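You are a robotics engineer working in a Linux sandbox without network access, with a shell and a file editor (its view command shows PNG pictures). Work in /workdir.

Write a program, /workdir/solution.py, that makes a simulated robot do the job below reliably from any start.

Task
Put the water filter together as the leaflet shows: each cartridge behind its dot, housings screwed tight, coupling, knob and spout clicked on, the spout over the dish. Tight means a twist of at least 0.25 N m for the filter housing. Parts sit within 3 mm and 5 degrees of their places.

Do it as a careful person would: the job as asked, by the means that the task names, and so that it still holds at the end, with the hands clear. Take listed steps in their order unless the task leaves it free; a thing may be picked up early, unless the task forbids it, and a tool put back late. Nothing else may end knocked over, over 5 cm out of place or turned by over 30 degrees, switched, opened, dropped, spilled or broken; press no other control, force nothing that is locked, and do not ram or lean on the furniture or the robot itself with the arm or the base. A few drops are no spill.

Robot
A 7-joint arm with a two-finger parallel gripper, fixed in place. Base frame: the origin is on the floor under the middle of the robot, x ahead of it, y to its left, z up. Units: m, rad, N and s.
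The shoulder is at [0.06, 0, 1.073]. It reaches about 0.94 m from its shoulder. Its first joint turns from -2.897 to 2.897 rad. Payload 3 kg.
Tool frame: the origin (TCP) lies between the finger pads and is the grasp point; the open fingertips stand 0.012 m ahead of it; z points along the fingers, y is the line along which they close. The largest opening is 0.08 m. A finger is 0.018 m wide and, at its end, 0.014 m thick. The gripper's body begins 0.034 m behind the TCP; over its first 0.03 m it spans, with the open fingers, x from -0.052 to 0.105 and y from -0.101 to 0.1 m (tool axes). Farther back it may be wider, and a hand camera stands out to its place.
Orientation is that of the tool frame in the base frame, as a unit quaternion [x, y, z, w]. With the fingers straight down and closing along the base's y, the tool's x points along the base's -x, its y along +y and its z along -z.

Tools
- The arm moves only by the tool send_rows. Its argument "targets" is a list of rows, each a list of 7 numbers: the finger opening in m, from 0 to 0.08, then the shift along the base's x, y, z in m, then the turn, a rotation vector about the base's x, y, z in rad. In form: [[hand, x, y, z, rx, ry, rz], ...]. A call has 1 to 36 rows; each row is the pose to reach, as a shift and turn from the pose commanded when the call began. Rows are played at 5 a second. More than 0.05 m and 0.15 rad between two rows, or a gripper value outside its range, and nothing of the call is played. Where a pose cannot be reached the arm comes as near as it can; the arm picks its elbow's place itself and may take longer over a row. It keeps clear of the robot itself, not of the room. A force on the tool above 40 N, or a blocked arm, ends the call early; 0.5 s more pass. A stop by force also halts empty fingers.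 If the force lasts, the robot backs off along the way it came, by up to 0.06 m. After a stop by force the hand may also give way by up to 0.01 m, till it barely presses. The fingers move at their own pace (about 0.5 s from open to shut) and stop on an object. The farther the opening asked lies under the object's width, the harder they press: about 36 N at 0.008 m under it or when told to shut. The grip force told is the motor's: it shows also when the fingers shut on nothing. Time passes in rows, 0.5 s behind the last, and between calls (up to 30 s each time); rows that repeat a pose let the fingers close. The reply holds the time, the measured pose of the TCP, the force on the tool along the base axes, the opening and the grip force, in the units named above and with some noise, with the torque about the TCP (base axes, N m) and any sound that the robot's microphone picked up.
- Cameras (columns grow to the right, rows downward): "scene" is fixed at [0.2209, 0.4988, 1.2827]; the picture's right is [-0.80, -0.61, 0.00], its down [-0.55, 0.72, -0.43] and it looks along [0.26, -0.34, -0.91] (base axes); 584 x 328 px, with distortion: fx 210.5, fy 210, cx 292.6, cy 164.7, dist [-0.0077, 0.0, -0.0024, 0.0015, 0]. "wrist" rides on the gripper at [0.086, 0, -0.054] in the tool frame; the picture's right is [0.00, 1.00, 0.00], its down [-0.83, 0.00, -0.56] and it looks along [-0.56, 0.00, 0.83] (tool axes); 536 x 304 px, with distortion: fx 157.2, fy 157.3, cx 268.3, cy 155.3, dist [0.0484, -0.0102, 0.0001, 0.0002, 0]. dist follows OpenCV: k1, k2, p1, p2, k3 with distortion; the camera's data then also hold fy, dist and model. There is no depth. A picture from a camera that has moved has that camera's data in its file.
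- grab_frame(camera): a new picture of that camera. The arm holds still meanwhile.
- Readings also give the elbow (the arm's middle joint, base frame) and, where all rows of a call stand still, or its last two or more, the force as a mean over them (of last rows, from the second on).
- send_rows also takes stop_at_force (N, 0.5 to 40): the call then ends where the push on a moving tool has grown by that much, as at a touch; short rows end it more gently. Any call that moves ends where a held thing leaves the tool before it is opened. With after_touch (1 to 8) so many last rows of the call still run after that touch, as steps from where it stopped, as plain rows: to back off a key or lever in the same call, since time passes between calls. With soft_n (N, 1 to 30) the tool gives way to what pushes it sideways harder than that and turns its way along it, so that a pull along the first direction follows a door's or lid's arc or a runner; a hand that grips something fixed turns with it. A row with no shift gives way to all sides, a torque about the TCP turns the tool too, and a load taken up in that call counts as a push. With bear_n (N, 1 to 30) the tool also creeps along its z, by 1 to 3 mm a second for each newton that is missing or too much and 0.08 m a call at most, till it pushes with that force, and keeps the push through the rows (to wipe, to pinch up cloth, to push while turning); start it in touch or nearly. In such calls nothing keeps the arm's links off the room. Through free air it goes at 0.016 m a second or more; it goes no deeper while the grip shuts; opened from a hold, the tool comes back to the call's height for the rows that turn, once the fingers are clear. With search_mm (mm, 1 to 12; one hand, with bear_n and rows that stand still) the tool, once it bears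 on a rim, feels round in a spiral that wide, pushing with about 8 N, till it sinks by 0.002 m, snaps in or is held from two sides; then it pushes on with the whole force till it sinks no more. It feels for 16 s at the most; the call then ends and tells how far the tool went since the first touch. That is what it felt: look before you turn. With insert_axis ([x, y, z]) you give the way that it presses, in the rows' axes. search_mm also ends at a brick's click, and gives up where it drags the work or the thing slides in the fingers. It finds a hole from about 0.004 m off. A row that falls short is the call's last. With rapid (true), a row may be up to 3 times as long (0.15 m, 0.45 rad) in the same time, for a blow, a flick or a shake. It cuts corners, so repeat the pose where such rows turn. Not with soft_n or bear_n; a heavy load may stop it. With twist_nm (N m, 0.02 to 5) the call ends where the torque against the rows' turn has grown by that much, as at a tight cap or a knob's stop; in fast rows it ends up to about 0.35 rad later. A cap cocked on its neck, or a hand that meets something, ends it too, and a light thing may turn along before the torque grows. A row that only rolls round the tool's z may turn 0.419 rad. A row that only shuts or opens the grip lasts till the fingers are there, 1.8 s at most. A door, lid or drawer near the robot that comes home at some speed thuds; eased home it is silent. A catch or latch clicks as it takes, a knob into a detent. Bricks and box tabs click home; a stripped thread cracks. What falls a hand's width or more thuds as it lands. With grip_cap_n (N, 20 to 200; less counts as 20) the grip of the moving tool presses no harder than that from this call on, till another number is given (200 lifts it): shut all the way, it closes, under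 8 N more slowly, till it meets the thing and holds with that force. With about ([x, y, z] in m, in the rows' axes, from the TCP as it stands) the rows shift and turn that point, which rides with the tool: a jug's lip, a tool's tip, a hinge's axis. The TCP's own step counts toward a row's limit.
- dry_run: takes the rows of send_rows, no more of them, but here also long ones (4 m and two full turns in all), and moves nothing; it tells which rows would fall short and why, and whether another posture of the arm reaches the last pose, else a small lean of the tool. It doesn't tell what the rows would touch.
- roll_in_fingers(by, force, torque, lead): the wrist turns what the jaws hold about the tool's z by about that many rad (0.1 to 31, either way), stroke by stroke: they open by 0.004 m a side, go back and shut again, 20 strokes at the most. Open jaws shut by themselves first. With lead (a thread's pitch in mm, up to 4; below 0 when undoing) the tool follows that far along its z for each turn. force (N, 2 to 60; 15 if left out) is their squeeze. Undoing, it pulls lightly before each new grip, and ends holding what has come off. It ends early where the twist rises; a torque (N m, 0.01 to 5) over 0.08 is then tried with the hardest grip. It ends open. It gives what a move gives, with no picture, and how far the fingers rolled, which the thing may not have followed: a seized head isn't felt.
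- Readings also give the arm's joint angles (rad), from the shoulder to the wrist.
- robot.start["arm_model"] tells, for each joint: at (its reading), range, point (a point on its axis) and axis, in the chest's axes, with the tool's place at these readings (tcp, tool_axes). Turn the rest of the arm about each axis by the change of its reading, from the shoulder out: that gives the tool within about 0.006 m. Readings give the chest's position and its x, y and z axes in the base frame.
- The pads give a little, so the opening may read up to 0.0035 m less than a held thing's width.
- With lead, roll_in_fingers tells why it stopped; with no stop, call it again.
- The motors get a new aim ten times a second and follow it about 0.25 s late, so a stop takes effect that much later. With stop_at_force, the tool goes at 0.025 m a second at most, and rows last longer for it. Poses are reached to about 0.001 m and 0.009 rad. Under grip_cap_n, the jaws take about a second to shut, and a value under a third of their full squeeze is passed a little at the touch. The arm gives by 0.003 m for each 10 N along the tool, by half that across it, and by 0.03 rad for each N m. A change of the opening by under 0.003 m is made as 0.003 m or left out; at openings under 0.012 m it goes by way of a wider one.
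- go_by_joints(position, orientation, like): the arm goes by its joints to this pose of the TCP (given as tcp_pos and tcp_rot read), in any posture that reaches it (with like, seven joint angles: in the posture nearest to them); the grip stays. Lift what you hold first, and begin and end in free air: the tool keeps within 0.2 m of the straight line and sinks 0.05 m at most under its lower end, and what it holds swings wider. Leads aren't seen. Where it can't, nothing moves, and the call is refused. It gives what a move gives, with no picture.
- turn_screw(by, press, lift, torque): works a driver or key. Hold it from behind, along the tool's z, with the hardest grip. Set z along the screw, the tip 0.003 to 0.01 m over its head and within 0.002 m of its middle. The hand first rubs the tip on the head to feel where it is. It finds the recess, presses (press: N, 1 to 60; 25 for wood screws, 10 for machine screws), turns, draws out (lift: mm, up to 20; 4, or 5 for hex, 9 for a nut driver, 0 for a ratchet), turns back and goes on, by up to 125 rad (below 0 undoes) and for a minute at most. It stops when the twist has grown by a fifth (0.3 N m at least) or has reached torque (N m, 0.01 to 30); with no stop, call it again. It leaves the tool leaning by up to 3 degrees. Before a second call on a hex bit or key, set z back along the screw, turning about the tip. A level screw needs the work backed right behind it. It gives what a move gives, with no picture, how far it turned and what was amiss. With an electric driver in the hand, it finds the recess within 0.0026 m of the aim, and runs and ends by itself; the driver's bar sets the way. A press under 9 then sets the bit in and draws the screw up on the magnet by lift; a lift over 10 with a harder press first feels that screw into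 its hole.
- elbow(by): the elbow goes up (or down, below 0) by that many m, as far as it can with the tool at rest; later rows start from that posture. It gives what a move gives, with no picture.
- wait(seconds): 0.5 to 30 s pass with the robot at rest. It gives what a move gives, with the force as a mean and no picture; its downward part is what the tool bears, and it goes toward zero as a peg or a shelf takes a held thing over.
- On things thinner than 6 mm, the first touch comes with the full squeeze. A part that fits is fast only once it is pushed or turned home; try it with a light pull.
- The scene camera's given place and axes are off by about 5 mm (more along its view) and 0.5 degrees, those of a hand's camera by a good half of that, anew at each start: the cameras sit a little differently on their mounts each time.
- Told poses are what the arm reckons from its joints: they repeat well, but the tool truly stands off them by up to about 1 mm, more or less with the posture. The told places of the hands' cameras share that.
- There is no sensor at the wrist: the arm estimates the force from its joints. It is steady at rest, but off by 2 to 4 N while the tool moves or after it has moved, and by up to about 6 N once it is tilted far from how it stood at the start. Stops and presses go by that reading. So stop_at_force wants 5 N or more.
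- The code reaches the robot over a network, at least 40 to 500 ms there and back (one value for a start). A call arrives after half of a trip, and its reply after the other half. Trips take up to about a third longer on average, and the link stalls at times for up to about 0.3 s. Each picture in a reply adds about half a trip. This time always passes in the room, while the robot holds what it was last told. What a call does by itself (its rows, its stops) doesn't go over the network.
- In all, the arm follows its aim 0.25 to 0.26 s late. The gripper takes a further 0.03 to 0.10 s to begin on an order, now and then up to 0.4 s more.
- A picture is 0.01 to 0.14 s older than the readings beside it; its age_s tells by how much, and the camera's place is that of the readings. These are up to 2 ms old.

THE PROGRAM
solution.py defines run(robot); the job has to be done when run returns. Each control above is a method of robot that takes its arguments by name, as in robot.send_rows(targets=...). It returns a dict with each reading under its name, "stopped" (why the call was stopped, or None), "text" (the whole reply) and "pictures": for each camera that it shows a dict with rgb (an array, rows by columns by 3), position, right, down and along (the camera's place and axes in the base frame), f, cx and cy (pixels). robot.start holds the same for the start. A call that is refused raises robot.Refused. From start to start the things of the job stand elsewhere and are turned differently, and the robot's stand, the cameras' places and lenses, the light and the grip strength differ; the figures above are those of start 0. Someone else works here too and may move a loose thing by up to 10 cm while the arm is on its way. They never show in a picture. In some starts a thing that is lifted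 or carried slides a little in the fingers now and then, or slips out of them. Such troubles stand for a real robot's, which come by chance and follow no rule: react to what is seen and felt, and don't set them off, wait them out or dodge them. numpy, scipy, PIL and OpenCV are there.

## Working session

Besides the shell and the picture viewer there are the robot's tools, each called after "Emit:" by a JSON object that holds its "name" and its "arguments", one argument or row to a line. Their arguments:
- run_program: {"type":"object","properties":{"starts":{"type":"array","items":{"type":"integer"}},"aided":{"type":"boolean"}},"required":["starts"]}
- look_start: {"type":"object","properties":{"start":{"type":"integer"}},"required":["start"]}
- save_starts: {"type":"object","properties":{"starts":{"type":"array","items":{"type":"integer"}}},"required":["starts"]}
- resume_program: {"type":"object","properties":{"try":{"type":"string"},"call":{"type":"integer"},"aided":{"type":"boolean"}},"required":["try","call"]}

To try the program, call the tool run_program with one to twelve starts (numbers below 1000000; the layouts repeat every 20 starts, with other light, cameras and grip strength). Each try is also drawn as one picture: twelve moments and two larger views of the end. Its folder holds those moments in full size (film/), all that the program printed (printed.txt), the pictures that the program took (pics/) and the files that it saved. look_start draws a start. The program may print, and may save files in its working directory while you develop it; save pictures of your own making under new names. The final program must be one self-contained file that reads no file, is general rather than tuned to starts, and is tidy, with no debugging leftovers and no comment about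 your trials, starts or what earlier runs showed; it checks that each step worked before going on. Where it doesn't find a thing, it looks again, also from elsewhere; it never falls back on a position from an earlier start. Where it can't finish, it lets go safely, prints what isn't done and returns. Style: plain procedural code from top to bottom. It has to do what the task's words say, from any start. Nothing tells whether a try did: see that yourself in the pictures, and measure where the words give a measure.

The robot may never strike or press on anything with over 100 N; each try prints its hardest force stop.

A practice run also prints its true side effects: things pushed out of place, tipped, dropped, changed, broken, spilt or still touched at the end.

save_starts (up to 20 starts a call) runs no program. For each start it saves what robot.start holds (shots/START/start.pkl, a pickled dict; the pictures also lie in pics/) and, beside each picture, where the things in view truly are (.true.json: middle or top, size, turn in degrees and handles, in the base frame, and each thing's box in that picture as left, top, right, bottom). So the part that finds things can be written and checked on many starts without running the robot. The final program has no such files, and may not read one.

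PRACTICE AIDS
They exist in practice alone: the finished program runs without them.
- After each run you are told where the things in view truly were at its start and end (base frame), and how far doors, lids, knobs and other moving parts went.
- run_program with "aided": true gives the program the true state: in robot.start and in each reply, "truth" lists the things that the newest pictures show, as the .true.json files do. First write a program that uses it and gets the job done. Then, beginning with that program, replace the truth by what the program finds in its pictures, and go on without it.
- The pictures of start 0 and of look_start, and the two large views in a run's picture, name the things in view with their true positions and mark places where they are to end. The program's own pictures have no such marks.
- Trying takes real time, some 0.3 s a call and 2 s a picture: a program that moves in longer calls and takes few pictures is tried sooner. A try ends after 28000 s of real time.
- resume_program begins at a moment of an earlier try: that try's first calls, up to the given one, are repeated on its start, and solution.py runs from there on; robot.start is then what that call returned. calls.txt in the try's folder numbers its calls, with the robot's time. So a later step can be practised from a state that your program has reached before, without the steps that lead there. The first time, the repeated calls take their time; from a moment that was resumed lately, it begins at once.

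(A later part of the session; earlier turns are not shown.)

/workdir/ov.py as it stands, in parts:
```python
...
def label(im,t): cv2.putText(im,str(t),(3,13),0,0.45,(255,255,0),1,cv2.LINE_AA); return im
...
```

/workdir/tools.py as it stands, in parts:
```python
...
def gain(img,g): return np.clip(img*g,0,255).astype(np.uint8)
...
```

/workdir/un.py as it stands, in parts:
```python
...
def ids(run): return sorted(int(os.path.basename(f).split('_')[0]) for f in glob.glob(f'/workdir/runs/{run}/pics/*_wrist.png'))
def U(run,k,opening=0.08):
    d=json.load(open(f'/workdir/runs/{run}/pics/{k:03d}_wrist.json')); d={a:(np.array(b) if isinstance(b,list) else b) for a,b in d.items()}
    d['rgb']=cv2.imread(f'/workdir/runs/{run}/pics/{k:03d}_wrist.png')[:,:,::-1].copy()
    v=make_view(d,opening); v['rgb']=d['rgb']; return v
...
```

```bash
cd /workdir && cmp solution.py solution_041.py && cat runs/041_start120/printed.txt && ls runs/041_start120 runs/041_start120/pics | head -40 && cat un.py && cat src/d_move.py
```

```text
grille: the grille slipped out of the fingers
grille: the grille slipped out of the fingers
grille: the hand can't get there
grille: the hand can't get there
grille: the hand can't get there
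grille: the hand can't get there
Not done: grille
runs/041_start120:
calls.txt
film
film.png
pics
printed.txt
solution.py

runs/041_start120/pics:
000_scene.json
000_scene.png
000_wrist.json
000_wrist.png
004_wrist.json
004_wrist.png
008_wrist.json
008_wrist.png
012_wrist.json
012_wrist.png
015_wrist.json
015_wrist.png
019_wrist.json
019_wrist.png
023_wrist.json
023_wrist.png
027_wrist.json
027_wrist.png
033_wrist.json
033_wrist.png
041_wrist.json
041_wrist.png
046_wrist.json
046_wrist.png
050_wrist.json
050_wrist.png
057_wrist.json
057_wrist.png
062_wrist.json
062_wrist.png
068_wrist.json
# offline views from an unaided run's pics
from cv import *
import json, pickle
def ids(run): return sorted(int(os.path.basename(f).split('_')[0]) for f in glob.glob(f'/workdir/runs/{run}/pics/*_wrist.png'))
def U(run,k,opening=0.08):
    d=json.load(open(f'/workdir/runs/{run}/pics/{k:03d}_wrist.json')); d={a:(np.array(b) if isinstance(b,list) else b) for a,b in d.items()}
    d['rgb']=cv2.imread(f'/workdir/runs/{run}/pics/{k:03d}_wrist.png')[:,:,::-1].copy()
    v=make_view(d,opening); v['rgb']=d['rgb']; return v
def begin(run,start):
    s=pickle.load(open(f'/workdir/shots/{start}/start.pkl','rb')); learn_arm(s); learn_camera(s)
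    I=ids(run)[1:]; far=[U(run,k) for k in I[:4]]
    WORLD.clear(); WORLD['base']=locate(far,find_marks(far,'base',np.arange(0,2*math.pi,0.05))[0],[])[0]
    vs=[U(run,k) for k in I[4:9]]; HAND['held']=None
    for v in vs: track_base(v,0.012)
    set_base(fit_thing(vs,WORLD['base'],[],TURNING,reaches=(8,6,4,3,2,1.5,1.25),calibrate=True))
    print(CAMERA['error'], WORLD['base']['pos'])


# ---------------------------------------------------------------- moving

HAND = {"held": None, "plan": None}
OVER_ALL = TABLE + 0.215


class Trouble(Exception):
    """A step didn't go as it should."""


def note(reply, may_stop=False):
    """Keep the readings; a lost load or a stop that wasn't looked for is trouble."""
    HAND.update(pos=np.array(reply["tcp_pos"]), rot=Rotation.from_quat(reply["tcp_rot"]).as_matrix(),
                q=np.array(reply["joint angles"]), width=reply["width"], force=np.array(reply["wrist_force"]),
                torque=np.array(reply["torque"]), text=reply["text"])
    held = HAND["held"]
    if held and HAND["width"] < max(0.002, held["width"] - 0.006):
        HAND["held"] = None
        thing = held_in_world(held, HAND["pos"], HAND["rot"])
        WORLD[held["name"]] = dict(thing, pos=np.r_[thing["pos"][:2], TABLE], lost="fallen")
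        raise Trouble(f"the {held['name']} slipped out of the fingers")
    if reply["stopped"] and not may_stop:
        BUMPS.append(HAND["q"])
        raise Trouble(f"the arm stopped: {reply['stopped']}")
    return reply["stopped"]


def hand_yaw():
    return math.atan2(-HAND["rot"][0, 1], HAND["rot"][1, 1])


def held_in_world(held, pos, rot):
    return make_thing(held["kind"], pos + rot @ held["pos"], rot @ held["rot"])


def play(robot, steps, **options):
    """Send rows of shift and turn with the present opening; gives the reason if one of the options ended them."""
    rows = [[HAND["opening"], *map(float, step)] for step in steps]
    return note(robot.send_rows(targets=rows, **options), may_stop=bool(options))


def glide(robot, shift, spin=(0, 0, 0), pace=0.03, rest=1, **options):
    """Go straight by shift and spin, at pace (m for each row)."""
    step = np.r_[shift, spin]
    count = int(min(36 - rest, max(1, math.ceil(max(np.linalg.norm(shift) / pace, np.linalg.norm(spin) / 0.13)))))
    return play(robot, [step * min(1.0, (i + 1) / count) for i in range(count + rest)], **options)


def move(robot, pos, rot=None, **options):
    spin = np.zeros(3) if rot is None else turn_of(rot @ HAND["rot"].T)
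    return glide(robot, pos - HAND["pos"], spin, **options)


def settle(robot, pos, rot):
    """Come to the pose from above. The joints' friction then acts as it will on the way farther down."""
    for above in (0.007, 0.0035, 0.0):
        move(robot, pos + above * UP, rot, pace=0.008, rest=1)
    if np.linalg.norm(pos - HAND["pos"]) > 0.003:
        raise Trouble("the arm doesn't get to its place")


def set_fingers(robot, opening):
    HAND["opening"] = float(np.clip(opening, 0.0, 0.08))
    play(robot, np.zeros((3, 6)))


def look(robot):
    return make_view(robot.grab_frame(camera="wrist")["pictures"]["wrist"], HAND["width"])


def others_than(*names):
    return [thing for name, thing in WORLD.items() if name not in names]


def cloud_without(*names):
    return np.vstack([cloud_of(thing) for thing in others_than(*names)] + [np.zeros((0, 4))])


def load_boxes(held):
    """Boxes, in the tool's axes, round a held thing."""
    if held is None:
        return np.zeros((0, 2, 3))
    balls = cloud_of(held)
    pieces = np.array_split(balls[np.argsort(balls[:, :3] @ held["rot"][:, 2])], 5)
    return np.array([[(piece[:, :3] - piece[:, 3:]).min(0), (piece[:, :3] + piece[:, 3:]).max(0)] for piece in pieces])


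def clear_height(rots, held):
    """The height of the TCP at which the hand and its load pass over all the things."""
    return OVER_ALL + depth_of(np.vstack([HAND_BOXES, finger_boxes(0.08), load_boxes(held)]), rots)


def hand_cost(pos, rot, cloud, opening, load):
    near = cloud[np.linalg.norm(cloud[:, :2] - pos[:, :2].mean(0), axis=1) < 0.2 + np.ptp(pos[:, :2], axis=0).max()]
    fingers = hand_room(pos, rot, near, np.vstack([finger_boxes(opening), load]))
    return gap_cost(hand_room(pos, rot, near, HAND_BOXES)) + gap_cost(fingers + 0.013) + 3000 * np.maximum(0.002 - fingers, 0.0)


def plan_visit(goals, rots, dislike, rise, opening, cloud, held=None):
    """Choose among goal poses, and the way to it: down from above, in from the side and down by rise.
    Where none is in reach, the plan's cost is endless."""
    load = load_boxes(held)
    hovers = goals + rise * UP
    cost = dislike + np.maximum(hand_cost(goals, rots, cloud, opening, load[:0]), hand_cost(hovers, rots, cloud, opening, load[:0]))
    q, index, total = np.zeros((0, 7)), np.zeros(0, int), np.zeros(0)
    for batch in np.array_split(np.argsort(cost), 1 + len(cost) // 25):
        if len(total) and cost[batch[0]] > min(total.min() + 0.5, 40):
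            break
        found, which = postures(goals[batch], rots[batch])
        if len(found):
            q, index = np.vstack([q, found]), np.r_[index, batch[which]]
            total = np.r_[total, cost[batch[which]] + posture_cost(found, cloud)]
    if not len(q):
        return {"cost": np.inf, "choice": 0, "goal": goals[0], "rot": rots[0], "hover": hovers[0]}
    keep = []
    for i in np.argsort(total):
        if len(keep) < 24 and all(index[i] != index[k] or np.abs(q[i] - q[k]).max() > 0.3 for k in keep):
            keep.append(i)
    q, index, total = q[keep], index[keep], total[keep]
    best = None
    for offset in np.vstack([np.zeros((1, 3))] + [circle(radius, 8) for radius in (0.035, 0.08, 0.13)]):
        extra = 8 * np.linalg.norm(offset) + 0.2 * offset.any()
        live = np.flatnonzero(total + extra < (best["cost"] if best else np.inf))
        if not len(live):
            break
        poses, back = np.unique(index[live], return_inverse=True)
        sides = hovers[poses] + offset
        tops = np.c_[sides[:, :2], np.maximum(sides[:, 2], clear_height(rots[poses], held))]
        legs = [np.linspace(goals[poses], hovers[poses], 2 + int(rise / 0.04))[1:],
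                np.linspace(hovers[poses], sides, 1 + math.ceil(np.linalg.norm(offset) / 0.025))[1:],
                np.linspace(sides, tops, 8)[1:]]
        joints, worst, along = q[live], np.zeros(len(live)), np.zeros(len(poses))
        for leg, stations in enumerate(legs):
            for station in stations:
                joints, good = solve_joints(joints, station[back], rots[poses][back], 4)
                worst = np.maximum(worst, posture_cost(joints, cloud) + 100 * ~good)
                if leg:
                    along = np.maximum(along, hand_cost(station, rots[poses], cloud, opening, load))
        sums = total[live] + worst + along[back] + extra
        k = sums.argmin()
        if best is None or sums[k] < best["cost"]:
            i = index[live[k]]
            best = {"cost": sums[k], "choice": i, "goal": goals[i], "rot": rots[i], "hover": hovers[i], "offset": offset,
                    "top": tops[back[k]], "joints": joints[k], "final": q[live[k]]}
    return best


def nearness(q, cloud, held):
    """For each posture, the cost of the nearest gap round the arm, the hand and its load."""
    _, _, tcp, tool = chain(q)
    room, own = arm_room(q, cloud)
    hand = hand_room(tcp, tool, cloud, np.vstack([HAND_BOXES, finger_boxes(0.08), load_boxes(held)]))
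    return gap_cost(np.minimum(room, hand) - 0.008) + gap_cost(own)


def swing_cost(first, last, cloud, held):
    """How near to anything the arm comes, and how far the hand strays, when the joints go straight."""
    q = np.linspace(first, last, 6 + int(np.abs(last - first).max() / 0.1))
    _, _, tcp, tool = chain(q)
    near = nearness(q, cloud, held)
    sag = min(tcp[0, 2], tcp[-1, 2]) - tcp[:, 2].min()
    stray = segment_distance(tcp[None], tcp[:1], tcp[-1:] + 1e-6).max()
    tilt = np.arccos(np.clip(-tool[:, 2, 2], -1, 1))
    return (near.max() - max(near[0], near[-1]) + 100 * max(0.0, sag - 0.025) + 30 * max(0.0, stray - 0.13)
            + 5 * max(0.0, tilt.max() - max(tilt[0], tilt[-1]) - 0.35))


def route(first, last, cloud, held, splits=3):
    """Postures by which the arm gets from first to last through free air, and the cost of the worst leg."""
    direct = swing_cost(first, last, cloud, held)
    if direct < 0.4 or not splits:
        return [last], direct
    between = (first + last) / 2
    _, _, tcp, tool = chain(np.array([first, last, between]))
    out = (tcp - ARM["point"][0]) * [1, 1, 0]
    reach, height = np.linalg.norm(out[:2], axis=1).mean(), tcp[:2, 2].max()
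    ways = [unit(unit(out[0]) + unit(out[1])), unit(out[2])]
    vias = np.array([ARM["point"][0] * [1, 1, 0] + (reach + more) * way + min(height + lift, max(height, 1.13)) * UP
                     for way in ways for more in (0.0, -0.07, 0.07, 0.15) for lift in (0.0, 0.05, 0.13)])
    level = tool_down(math.atan2(-tool[2, 0, 1], tool[2, 1, 1]), np.arctan2(-tool[:2, 2, 0], -tool[:2, 2, 2]).mean())
    q, good = solve_joints(np.tile(between, (len(vias), 1)), vias, np.tile(level, (len(vias), 1, 1)), 20)
    near = nearness(q, cloud, held)
    good &= near < nearness(np.array([first, last]), cloud, held).max() + 0.1
    if not good.any():
        return [last], direct
    q = q[good]
    own = posture_cost(q, cloud) + 0.3 * np.abs(q - between).sum(1) + near[good]
    shortlist = np.argsort(own)[:8]
    best = min(shortlist, key=lambda i: own[i] + swing_cost(first, q[i], cloud, held) + swing_cost(q[i], last, cloud, held))
    (there, cost), (on, more) = route(first, q[best], cloud, held, splits - 1), route(q[best], last, cloud, held, splits - 1)
    return (there + on, max(cost, more)) if max(cost, more) < direct else ([last], direct)


def travel(robot, pos, rot, joints, cloud):
    """Go by the joints through the free air above the things."""
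    stations, _ = route(HAND["q"], joints, cloud, HAND["held"])
    debug("travel", round(_, 2), len(stations))
    _, _, places, turns = chain(np.array(stations))
    places[-1], turns[-1] = pos, rot
    for place, axes, posture in zip(places, turns, stations):
        quat = Rotation.from_matrix(axes).as_quat()
        try:
            note(robot.go_by_joints(position=place.tolist(), orientation=quat.tolist(), like=posture.tolist()))
        except robot.Refused:
            debug("REFUSED")
            _, _, line, tools = chain(np.linspace(HAND["q"], posture, 5))
            for i in range(1, 5):
                move(robot, np.r_[line[i, :2], max(line[i, 2], min(line[0, 2], line[4, 2]))], tools[i], rest=0)
    move(robot, pos, rot)


def go_over(robot, plan, cloud):
    debug("plan", round(plan["cost"], 2), plan.get("offset"), np.round(plan.get("final", 0), 1))
    if plan["cost"] > 40:
        raise Trouble("the hand can't get there")
    go_clear(robot)
    travel(robot, plan["top"], plan["rot"], plan["joints"], cloud)


def go_down(robot, plan):
    HAND["plan"] = plan
    if plan["offset"].any():
        move(robot, plan["hover"] + plan["offset"], plan["rot"], pace=0.02, rest=0)
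    move(robot, plan["hover"] + 0.008 * UP, plan["rot"], pace=0.02, rest=0)
    move(robot, plan["hover"], plan["rot"], pace=0.004, rest=2)


def go_clear(robot):
    """Back up into the free air, the way that the hand came down."""
    plan, HAND["plan"] = HAND["plan"], None
    if plan and HAND["pos"][2] < plan["hover"][2] - 0.003:
        move(robot, np.r_[HAND["pos"][:2], plan["hover"][2]], pace=0.008, rest=0)
    if plan and plan["offset"].any():
        glide(robot, plan["offset"], pace=0.02, rest=0)
    top = clear_height(HAND["rot"][None], HAND["held"])[0]
    if HAND["pos"][2] < top - 0.005:
        move(robot, np.r_[HAND["pos"][:2], top], rest=0)
```

View /workdir/runs/041_start120/film.png

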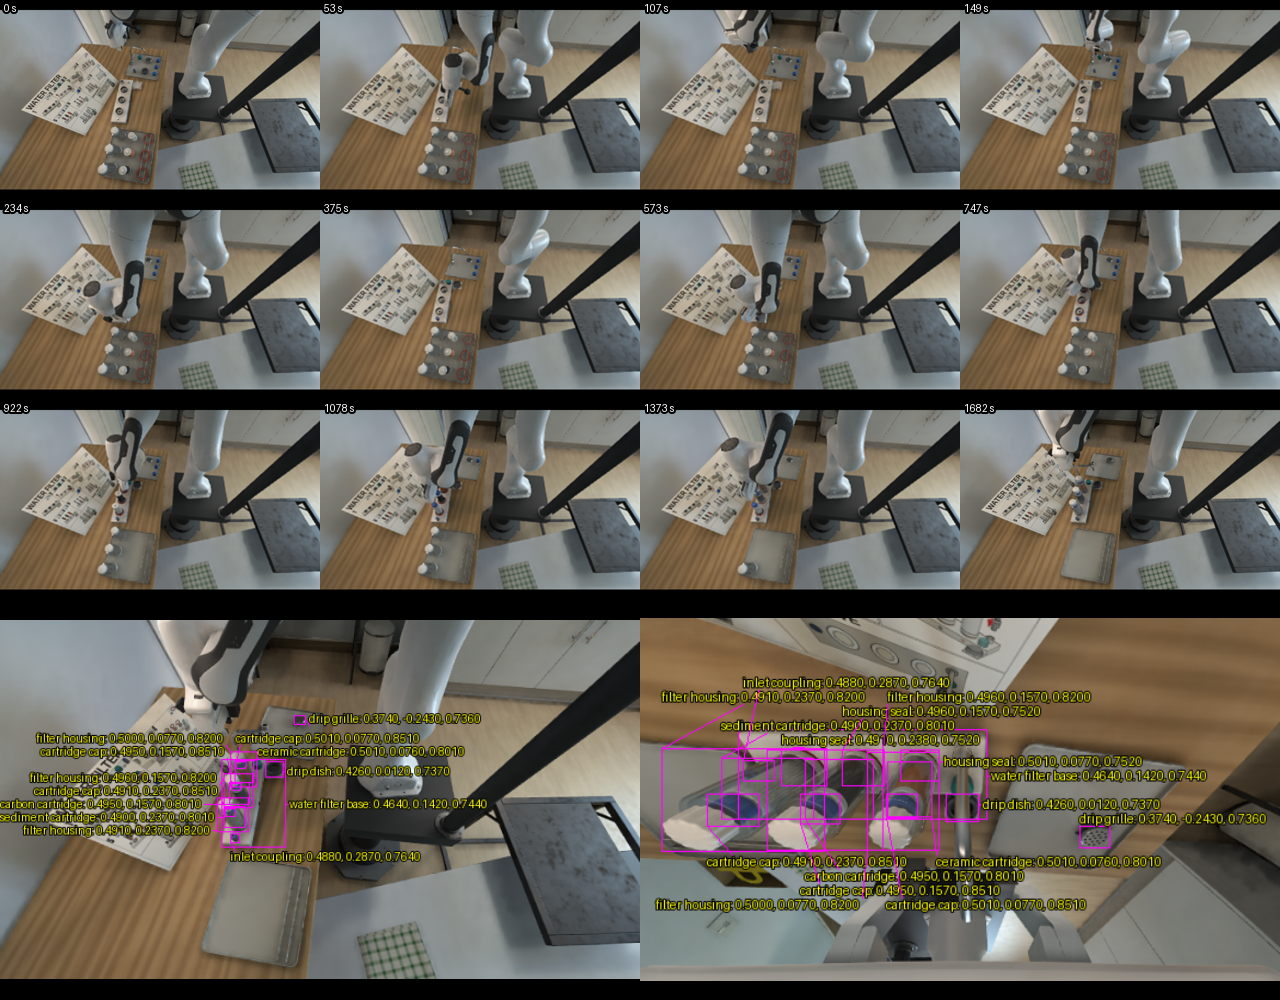

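```bash
cd /workdir && sed -n 125,215p runs/041_start120/calls.txt | cut -c1-170; ls runs/041_start112/film; cat cv.py
```

```text
125 217.5 s grab_frame
126 219.2 s send_rows
127 220.8 s send_rows
128 222.0 s send_rows
129 224.3 s send_rows
130 229.0 s go_by_joints
131 230.2 s send_rows
132 230.6 s grab_frame
133 233.6 s send_rows
134 235.2 s send_rows
135 235.6 s grab_frame
136 237.2 s send_rows
137 238.4 s send_rows
138 240.9 s send_rows
139 242.7 s send_rows
140 244.6 s send_rows
141 246.1 s send_rows
142 247.5 s send_rows
143 249.0 s send_rows
144 250.6 s send_rows
145 252.7 s send_rows
146 254.6 s send_rows
147 256.2 s send_rows
148 258.4 s send_rows
149 258.8 s grab_frame
150 261.5 s send_rows
151 265.5 s go_by_joints
152 266.7 s send_rows
153 268.4 s send_rows
154 268.7 s grab_frame
155 271.7 s send_rows
156 272.9 s send_rows
157 274.8 s send_rows
158 275.1 s grab_frame
159 276.6 s send_rows
160 277.9 s send_rows
161 280.1 s send_rows
162 281.8 s send_rows
163 282.1 s grab_frame
164 283.8 s send_rows
165 285.8 s send_rows
166 287.8 s send_rows
167 289.9 s send_rows
168 295.5 s go_by_joints
169 296.7 s send_rows
170 297.1 s grab_frame
171 299.6 s go_by_joints
172 300.8 s send_rows
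173 301.2 s grab_frame
174 303.7 s go_by_joints
175 304.9 s send_rows
176 305.3 s grab_frame
177 315.2 s go_by_joints
178 316.4 s send_rows
179 316.8 s grab_frame
180 319.3 s go_by_joints
181 320.6 s send_rows
182 320.9 s grab_frame
183 323.4 s go_by_joints
184 324.7 s send_rows
185 325.1 s grab_frame
186 334.8 s go_by_joints
187 336.1 s send_rows
188 337.9 s send_rows
189 339.8 s send_rows
190 340.1 s grab_frame
191 342.1 s send_rows
192 344.5 s go_by_joints
193 345.8 s send_rows
194 347.6 s send_rows
195 349.3 s send_rows
196 349.6 s grab_frame
197 351.6 s send_rows
198 354.0 s go_by_joints
199 355.3 s send_rows
200 357.1 s send_rows
201 358.8 s send_rows
202 359.1 s grab_frame
203 362.8 s send_rows
204 366.4 s go_by_joints
205 367.6 s send_rows
206 367.9 s grab_frame
207 370.4 s go_by_joints
208 371.7 s send_rows
209 372.0 s grab_frame
210 374.5 s go_by_joints
211 375.8 s send_rows
212 376.1 s grab_frame
213 385.1 s go_by_joints
214 386.4 s send_rows
215 387.8 s send_rows
00_0s.png
01_36s.png
02_87s.png
03_124s.png
04_196s.png
05_273s.png
06_421s.png
07_580s.png
08_716s.png
09_838s.png
10_1128s.png
11_1285s.png
from ov import *
def spot(v,p,half,size=300,g=1.6):
    c=project(aim_view(v),p); h=half*v['focal'][0]/((p-v['eye'])@v['axes'])[2]; k=size/(2*h)
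    M=np.array([[-k,0,size/2+k*c[0]],[0,-k,size/2+k*c[1]]])
    return gain(cv2.warpAffine(v['rgb'],M,(size,size),flags=cv2.INTER_CUBIC),g)
def after(run,word,k=0,nth=0):
    """number of the look before (k=0) or k looks after the nth log line with word"""
    L=open(glob.glob(f'/workdir/runs/{run}/log.txt')[0]).read().split('\n'); i=[j for j,l in enumerate(L) if word in l][nth]
    ns=[(j,int(l.split()[0][1:])) for j,l in enumerate(L) if l.endswith(' look')]
    return ns[max(a for a,(j,n) in enumerate(ns) if j<i)+k][1]
def setw(d): WORLD.clear(); WORLD.update(d['world']); FITTED.clear(); FITTED.update(d['fitted']); HAND['held']=d['held']
def tru(d,word,p=None): return [(t['centre'],t['tilt']) for t in d['truth'] or [] if word in t['name'] and (p is None or np.linalg.norm((t['centre']-p)[:2])<0.04)]
```

Emit:
{"name": "save_starts", "arguments": {
  "starts": [120]
}}

```text
shots/120: start.pkl, pics/000_scene.true.json, pics/000_wrist.true.json
```

```bash
cd /workdir && cat > t.py <<'E'
from un import *
run='041_start120'
ims=[]
for k in (158,163,170,173,176,179,182,185,190,196,202,206):
    v=U(run,k); ims.append(label(gain(v['rgb'][::-1,::-1].copy(),1.3),f"{k} {np.round(v['tcp'],3)}"))
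cv2.imwrite('v/a.png',np.vstack([np.hstack(ims[i:i+3]) for i in range(0,12,3)])[:,:,::-1])
E
python t.py; cat > t2.py <<'E'
import cv2,glob,numpy as np
ims=[]
for s in range(112,124):
    f=sorted(glob.glob(f'runs/041_start{s}/pics/*_wrist.png'))[-1]
    im=cv2.imread(f'runs/041_start{s}/film.png')
    im=im[618:981,640:1280]
    im=cv2.resize(im,(533,302)); cv2.putText(im,str(s),(5,20),0,0.7,(0,255,255),2); ims.append(im)
cv2.imwrite('v/b.png',np.vstack([np.hstack(ims[i:i+3]) for i in range(0,12,3)]))
E
python t2.py
```

```text
Traceback (most recent call last):
  File "/workdir/t.py", line 5, in <module>
    v=U(run,k); ims.append(label(gain(v['rgb'][::-1,::-1].copy(),1.3),f"{k} {np.round(v['tcp'],3)}"))
  File "/workdir/un.py", line 6, in U
    d=json.load(open(f'/workdir/runs/{run}/pics/{k:03d}_wrist.json')); d={a:(np.array(b) if isinstance(b,list) else b) for a,b in d.items()}
                ~~~~^^^^^^^^^^^^^^^^^^^^^^^^^^^^^^^^^^^^^^^^^^^^^^^^
FileNotFoundError: [Errno 2] No such file or directory: '/workdir/runs/041_start120/pics/158_wrist.json'
```

View /workdir/v/a.png

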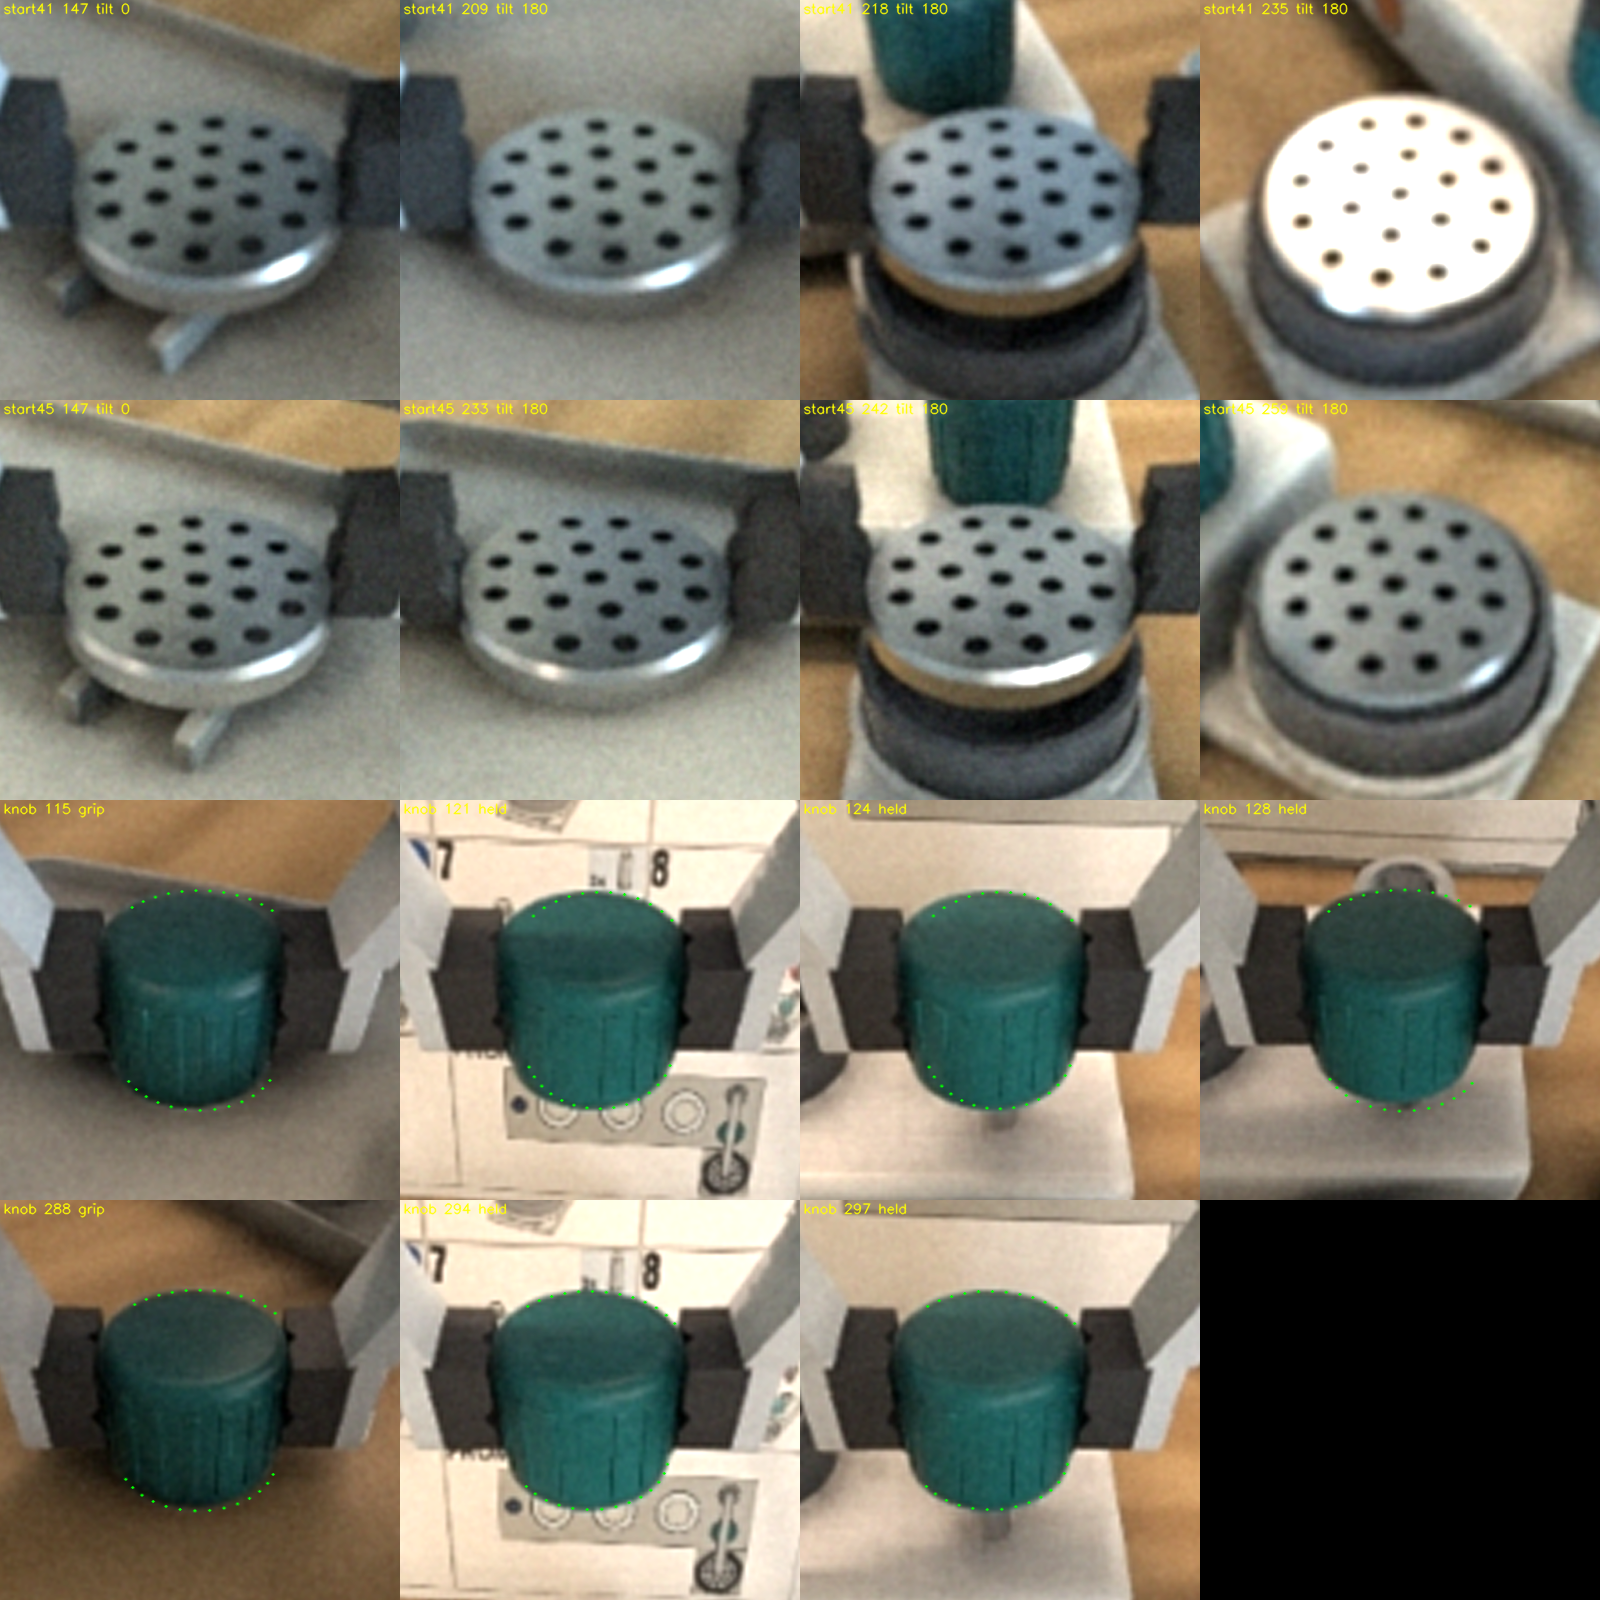

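```bash
cd /workdir && cat > t.py <<'E'
from un import *
run='041_start120'
I=ids(run); print(I[:90])
G=[int(l.split()[0]) for l in open(f'runs/{run}/calls.txt') if 'grab' in l]; print(G[:90],len(G),len(I))
m=dict(zip(G,I[1:]))
ims=[]
ks=[g for g in G if 150<g<330]
for k in ks[:30]:
    v=U(run,m[k]); ims.append(cv2.resize(label(gain(v['rgb'][::-1,::-1].copy(),1.3),f"{k} {np.round(v['tcp'],3)}"),(356,202)))
while len(ims)%5: ims.append(ims[-1]*0)
cv2.imwrite('v/a.png',np.vstack([np.hstack(ims[i:i+5]) for i in range(0,len(ims),5)])[:,:,::-1])
E
python t.py; sed -n 215,300p runs/041_start120/calls.txt | tr '\n' ';' | sed 's/send_rows/s/g;s/go_by_joints/J/g;s/grab_frame/LOOK/g'
```

```text
[0, 4, 8, 12, 15, 19, 23, 27, 33, 41, 46, 50, 57, 62, 68, 80, 83, 93, 99, 103, 109, 116, 120, 137, 143, 148, 153, 161, 165, 180, 186, 190, 196, 204, 207, 210, 214, 217, 220, 226, 232, 239, 243, 246, 250, 255, 262, 268, 274, 278, 283, 291, 294, 297, 303, 309, 316, 321, 324, 330, 336, 339, 343, 347, 353, 387, 393, 396, 401, 407, 410, 415, 420, 442, 447, 450, 455, 462, 465, 469, 474, 504, 509, 513, 518, 524, 527, 531, 540, 545]
[4, 7, 10, 13, 16, 19, 22, 27, 33, 37, 40, 45, 49, 54, 63, 66, 74, 79, 82, 87, 93, 96, 111, 116, 120, 125, 132, 135, 149, 154, 158, 163, 170, 173, 176, 179, 182, 185, 190, 196, 202, 206, 209, 212, 217, 223, 229, 234, 238, 243, 250, 253, 256, 261, 267, 273, 278, 281, 286, 292, 295, 299, 303, 308, 341, 346, 349, 354, 360, 363, 367, 372, 393, 398, 401, 406, 412, 415, 419, 424, 453, 458, 461, 466, 472, 475, 479, 487, 492, 495] 148 149
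215 387.8 s s;216 389.7 s s;217 390.0 s LOOK;218 391.8 s s;219 393.8 s J;220 395.0 s s;221 396.5 s s;222 398.3 s s;223 398.6 s LOOK;224 400.4 s s;225 403.4 s J;226 404.6 s s;227 406.7 s s;228 408.3 s s;229 408.7 s LOOK;230 412.9 s s;231 415.4 s J;232 416.6 s s;233 418.3 s s;234 418.6 s LOOK;235 421.5 s s;236 422.8 s s;237 424.6 s s;238 425.0 s LOOK;239 426.4 s s;240 427.7 s s;241 429.9 s s;242 431.8 s s;243 432.1 s LOOK;244 433.8 s s;245 436.2 s s;246 438.4 s s;247 440.2 s s;248 445.5 s J;249 446.8 s s;250 447.1 s LOOK;251 449.6 s J;252 450.9 s s;253 451.2 s LOOK;254 453.7 s J;255 454.9 s s;256 455.3 s LOOK;257 464.3 s J;258 465.6 s s;259 467.6 s s;260 469.5 s s;261 469.9 s LOOK;262 472.0 s s;263 474.4 s J;264 475.7 s s;265 477.7 s s;266 479.6 s s;267 479.9 s LOOK;268 481.9 s s;269 483.9 s J;270 485.1 s s;271 487.2 s s;272 488.8 s s;273 489.2 s LOOK;274 496.5 s s;275 500.2 s J;276 501.5 s s;277 503.3 s s;278 503.7 s LOOK;279 506.7 s s;280 508.5 s s;281 508.9 s LOOK;282 510.3 s s;283 511.6 s s;284 513.8 s s;285 515.5 s s;286 515.8 s LOOK;287 517.5 s s;288 519.0 s s;289 521.1 s s;290 523.3 s J;291 524.6 s s;292 524.9 s LOOK;293 527.8 s s;294 529.7 s s;295 530.0 s LOOK;296 531.6 s s;297 532.9 s s;298 534.2 s s;299 534.5 s LOOK;300 536.1 s s;Traceback (most recent call last):
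  File "/workdir/t.py", line 9, in <module>
    v=U(run,m[k]); ims.append(cv2.resize(label(gain(v['rgb'][::-1,::-1].copy(),1.3),f"{k} {np.round(v['tcp'],3)}"),(356,202)))
  File "/workdir/un.py", line 8, in U
    v=make_view(d,opening); v['rgb']=d['rgb']; return v
  File "<string>", line 18, in make_view
KeyError: 'axes'
```

View /workdir/v/a.png

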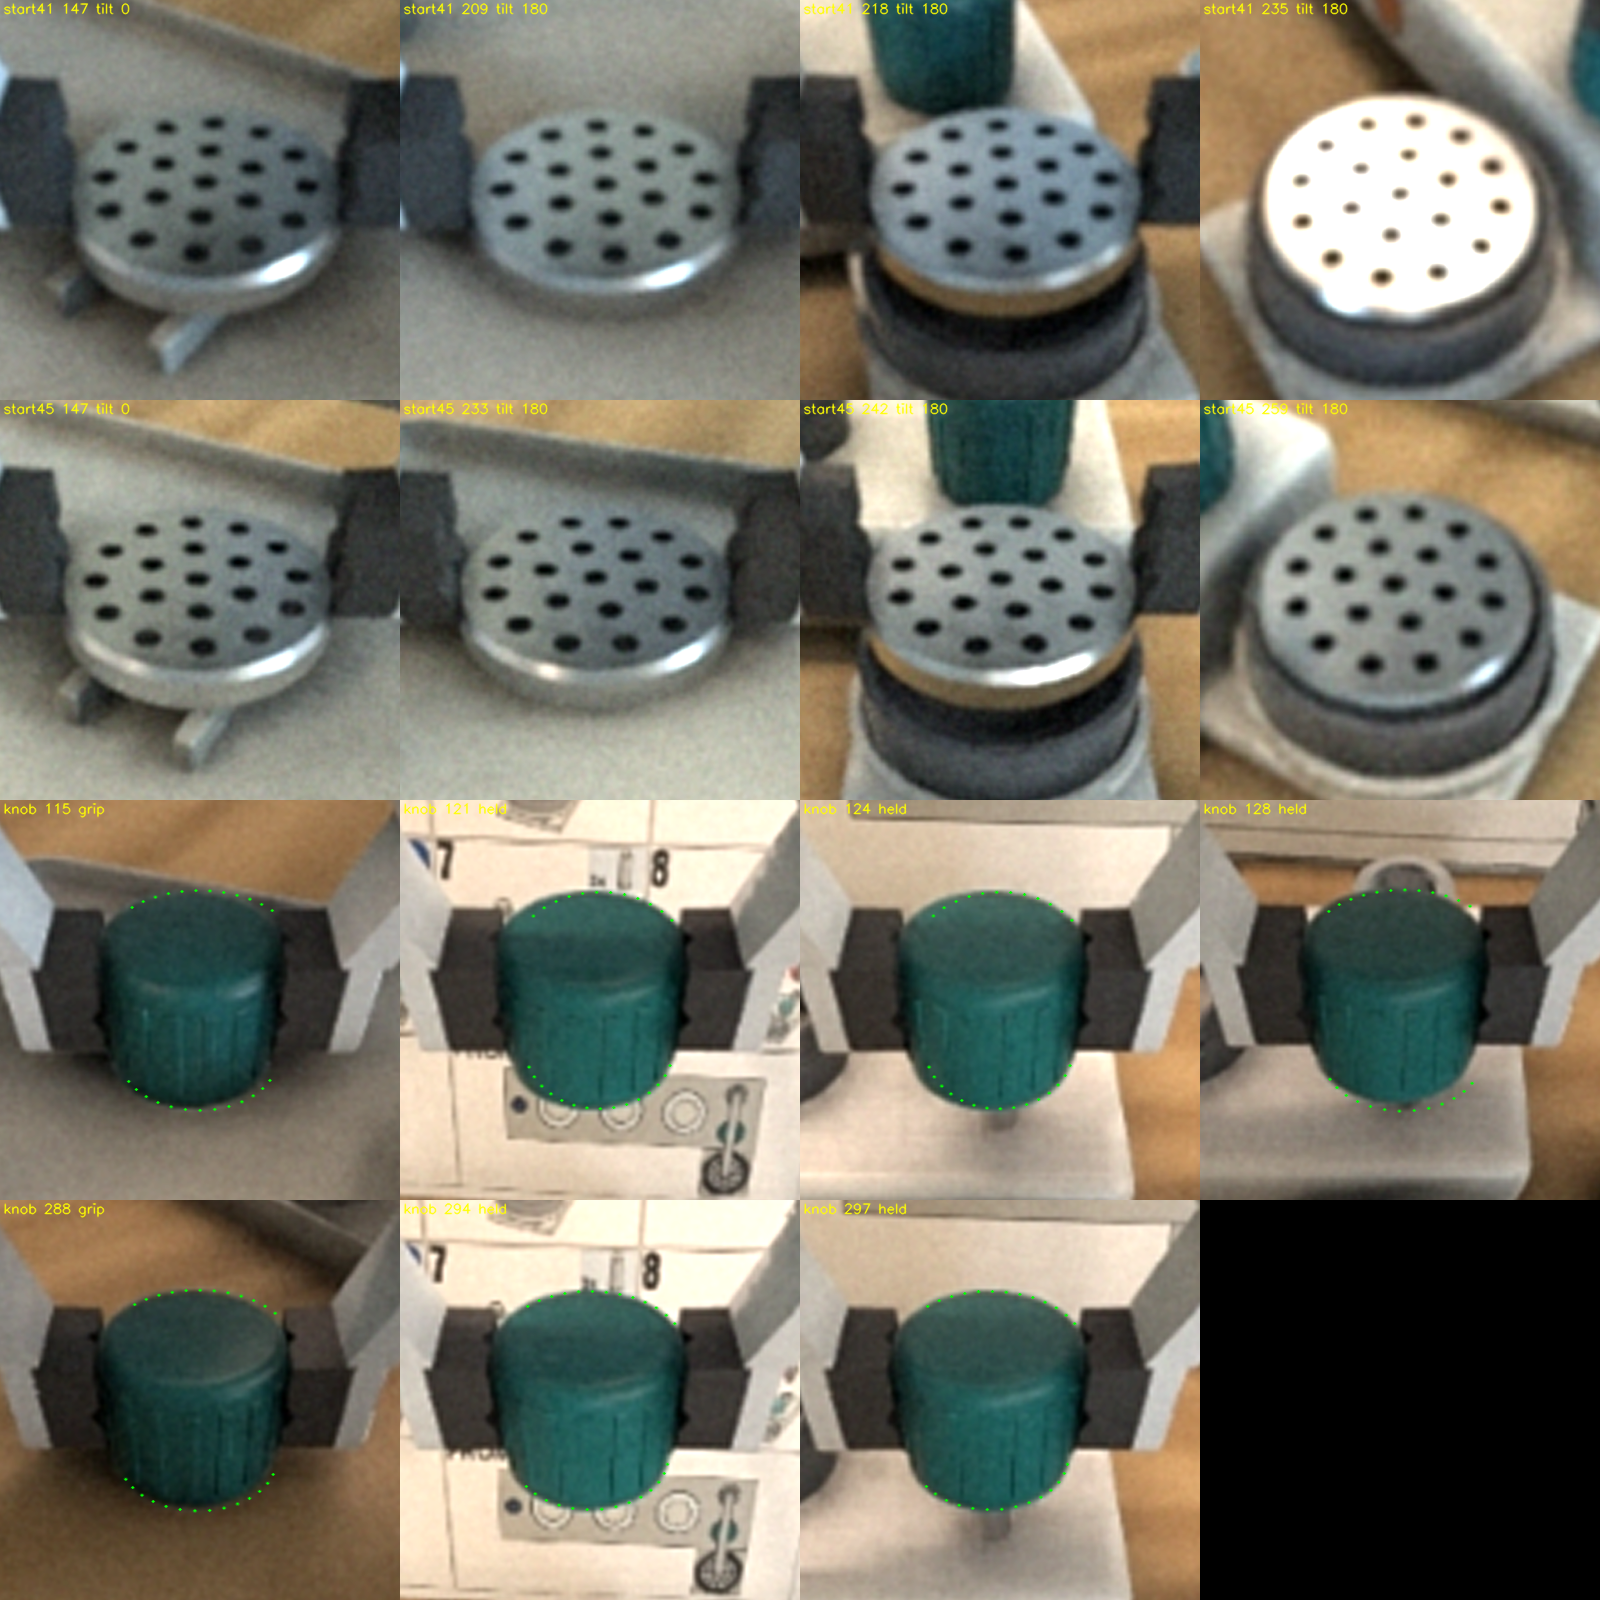

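```bash
cd /workdir && rm v/a.png && sed -i "s/^run='041_start120'/run='041_start120'; begin(run,120)/" t.py && python t.py | tail -1 | cut -c1-60; ls -la v/a.png
```

```text
[4, 7, 10, 13, 16, 19, 22, 27, 33, 37, 40, 45, 49, 54, 63, 6
-rw-r--r-- 1 agent agent 3710380 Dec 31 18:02 v/a.png
```

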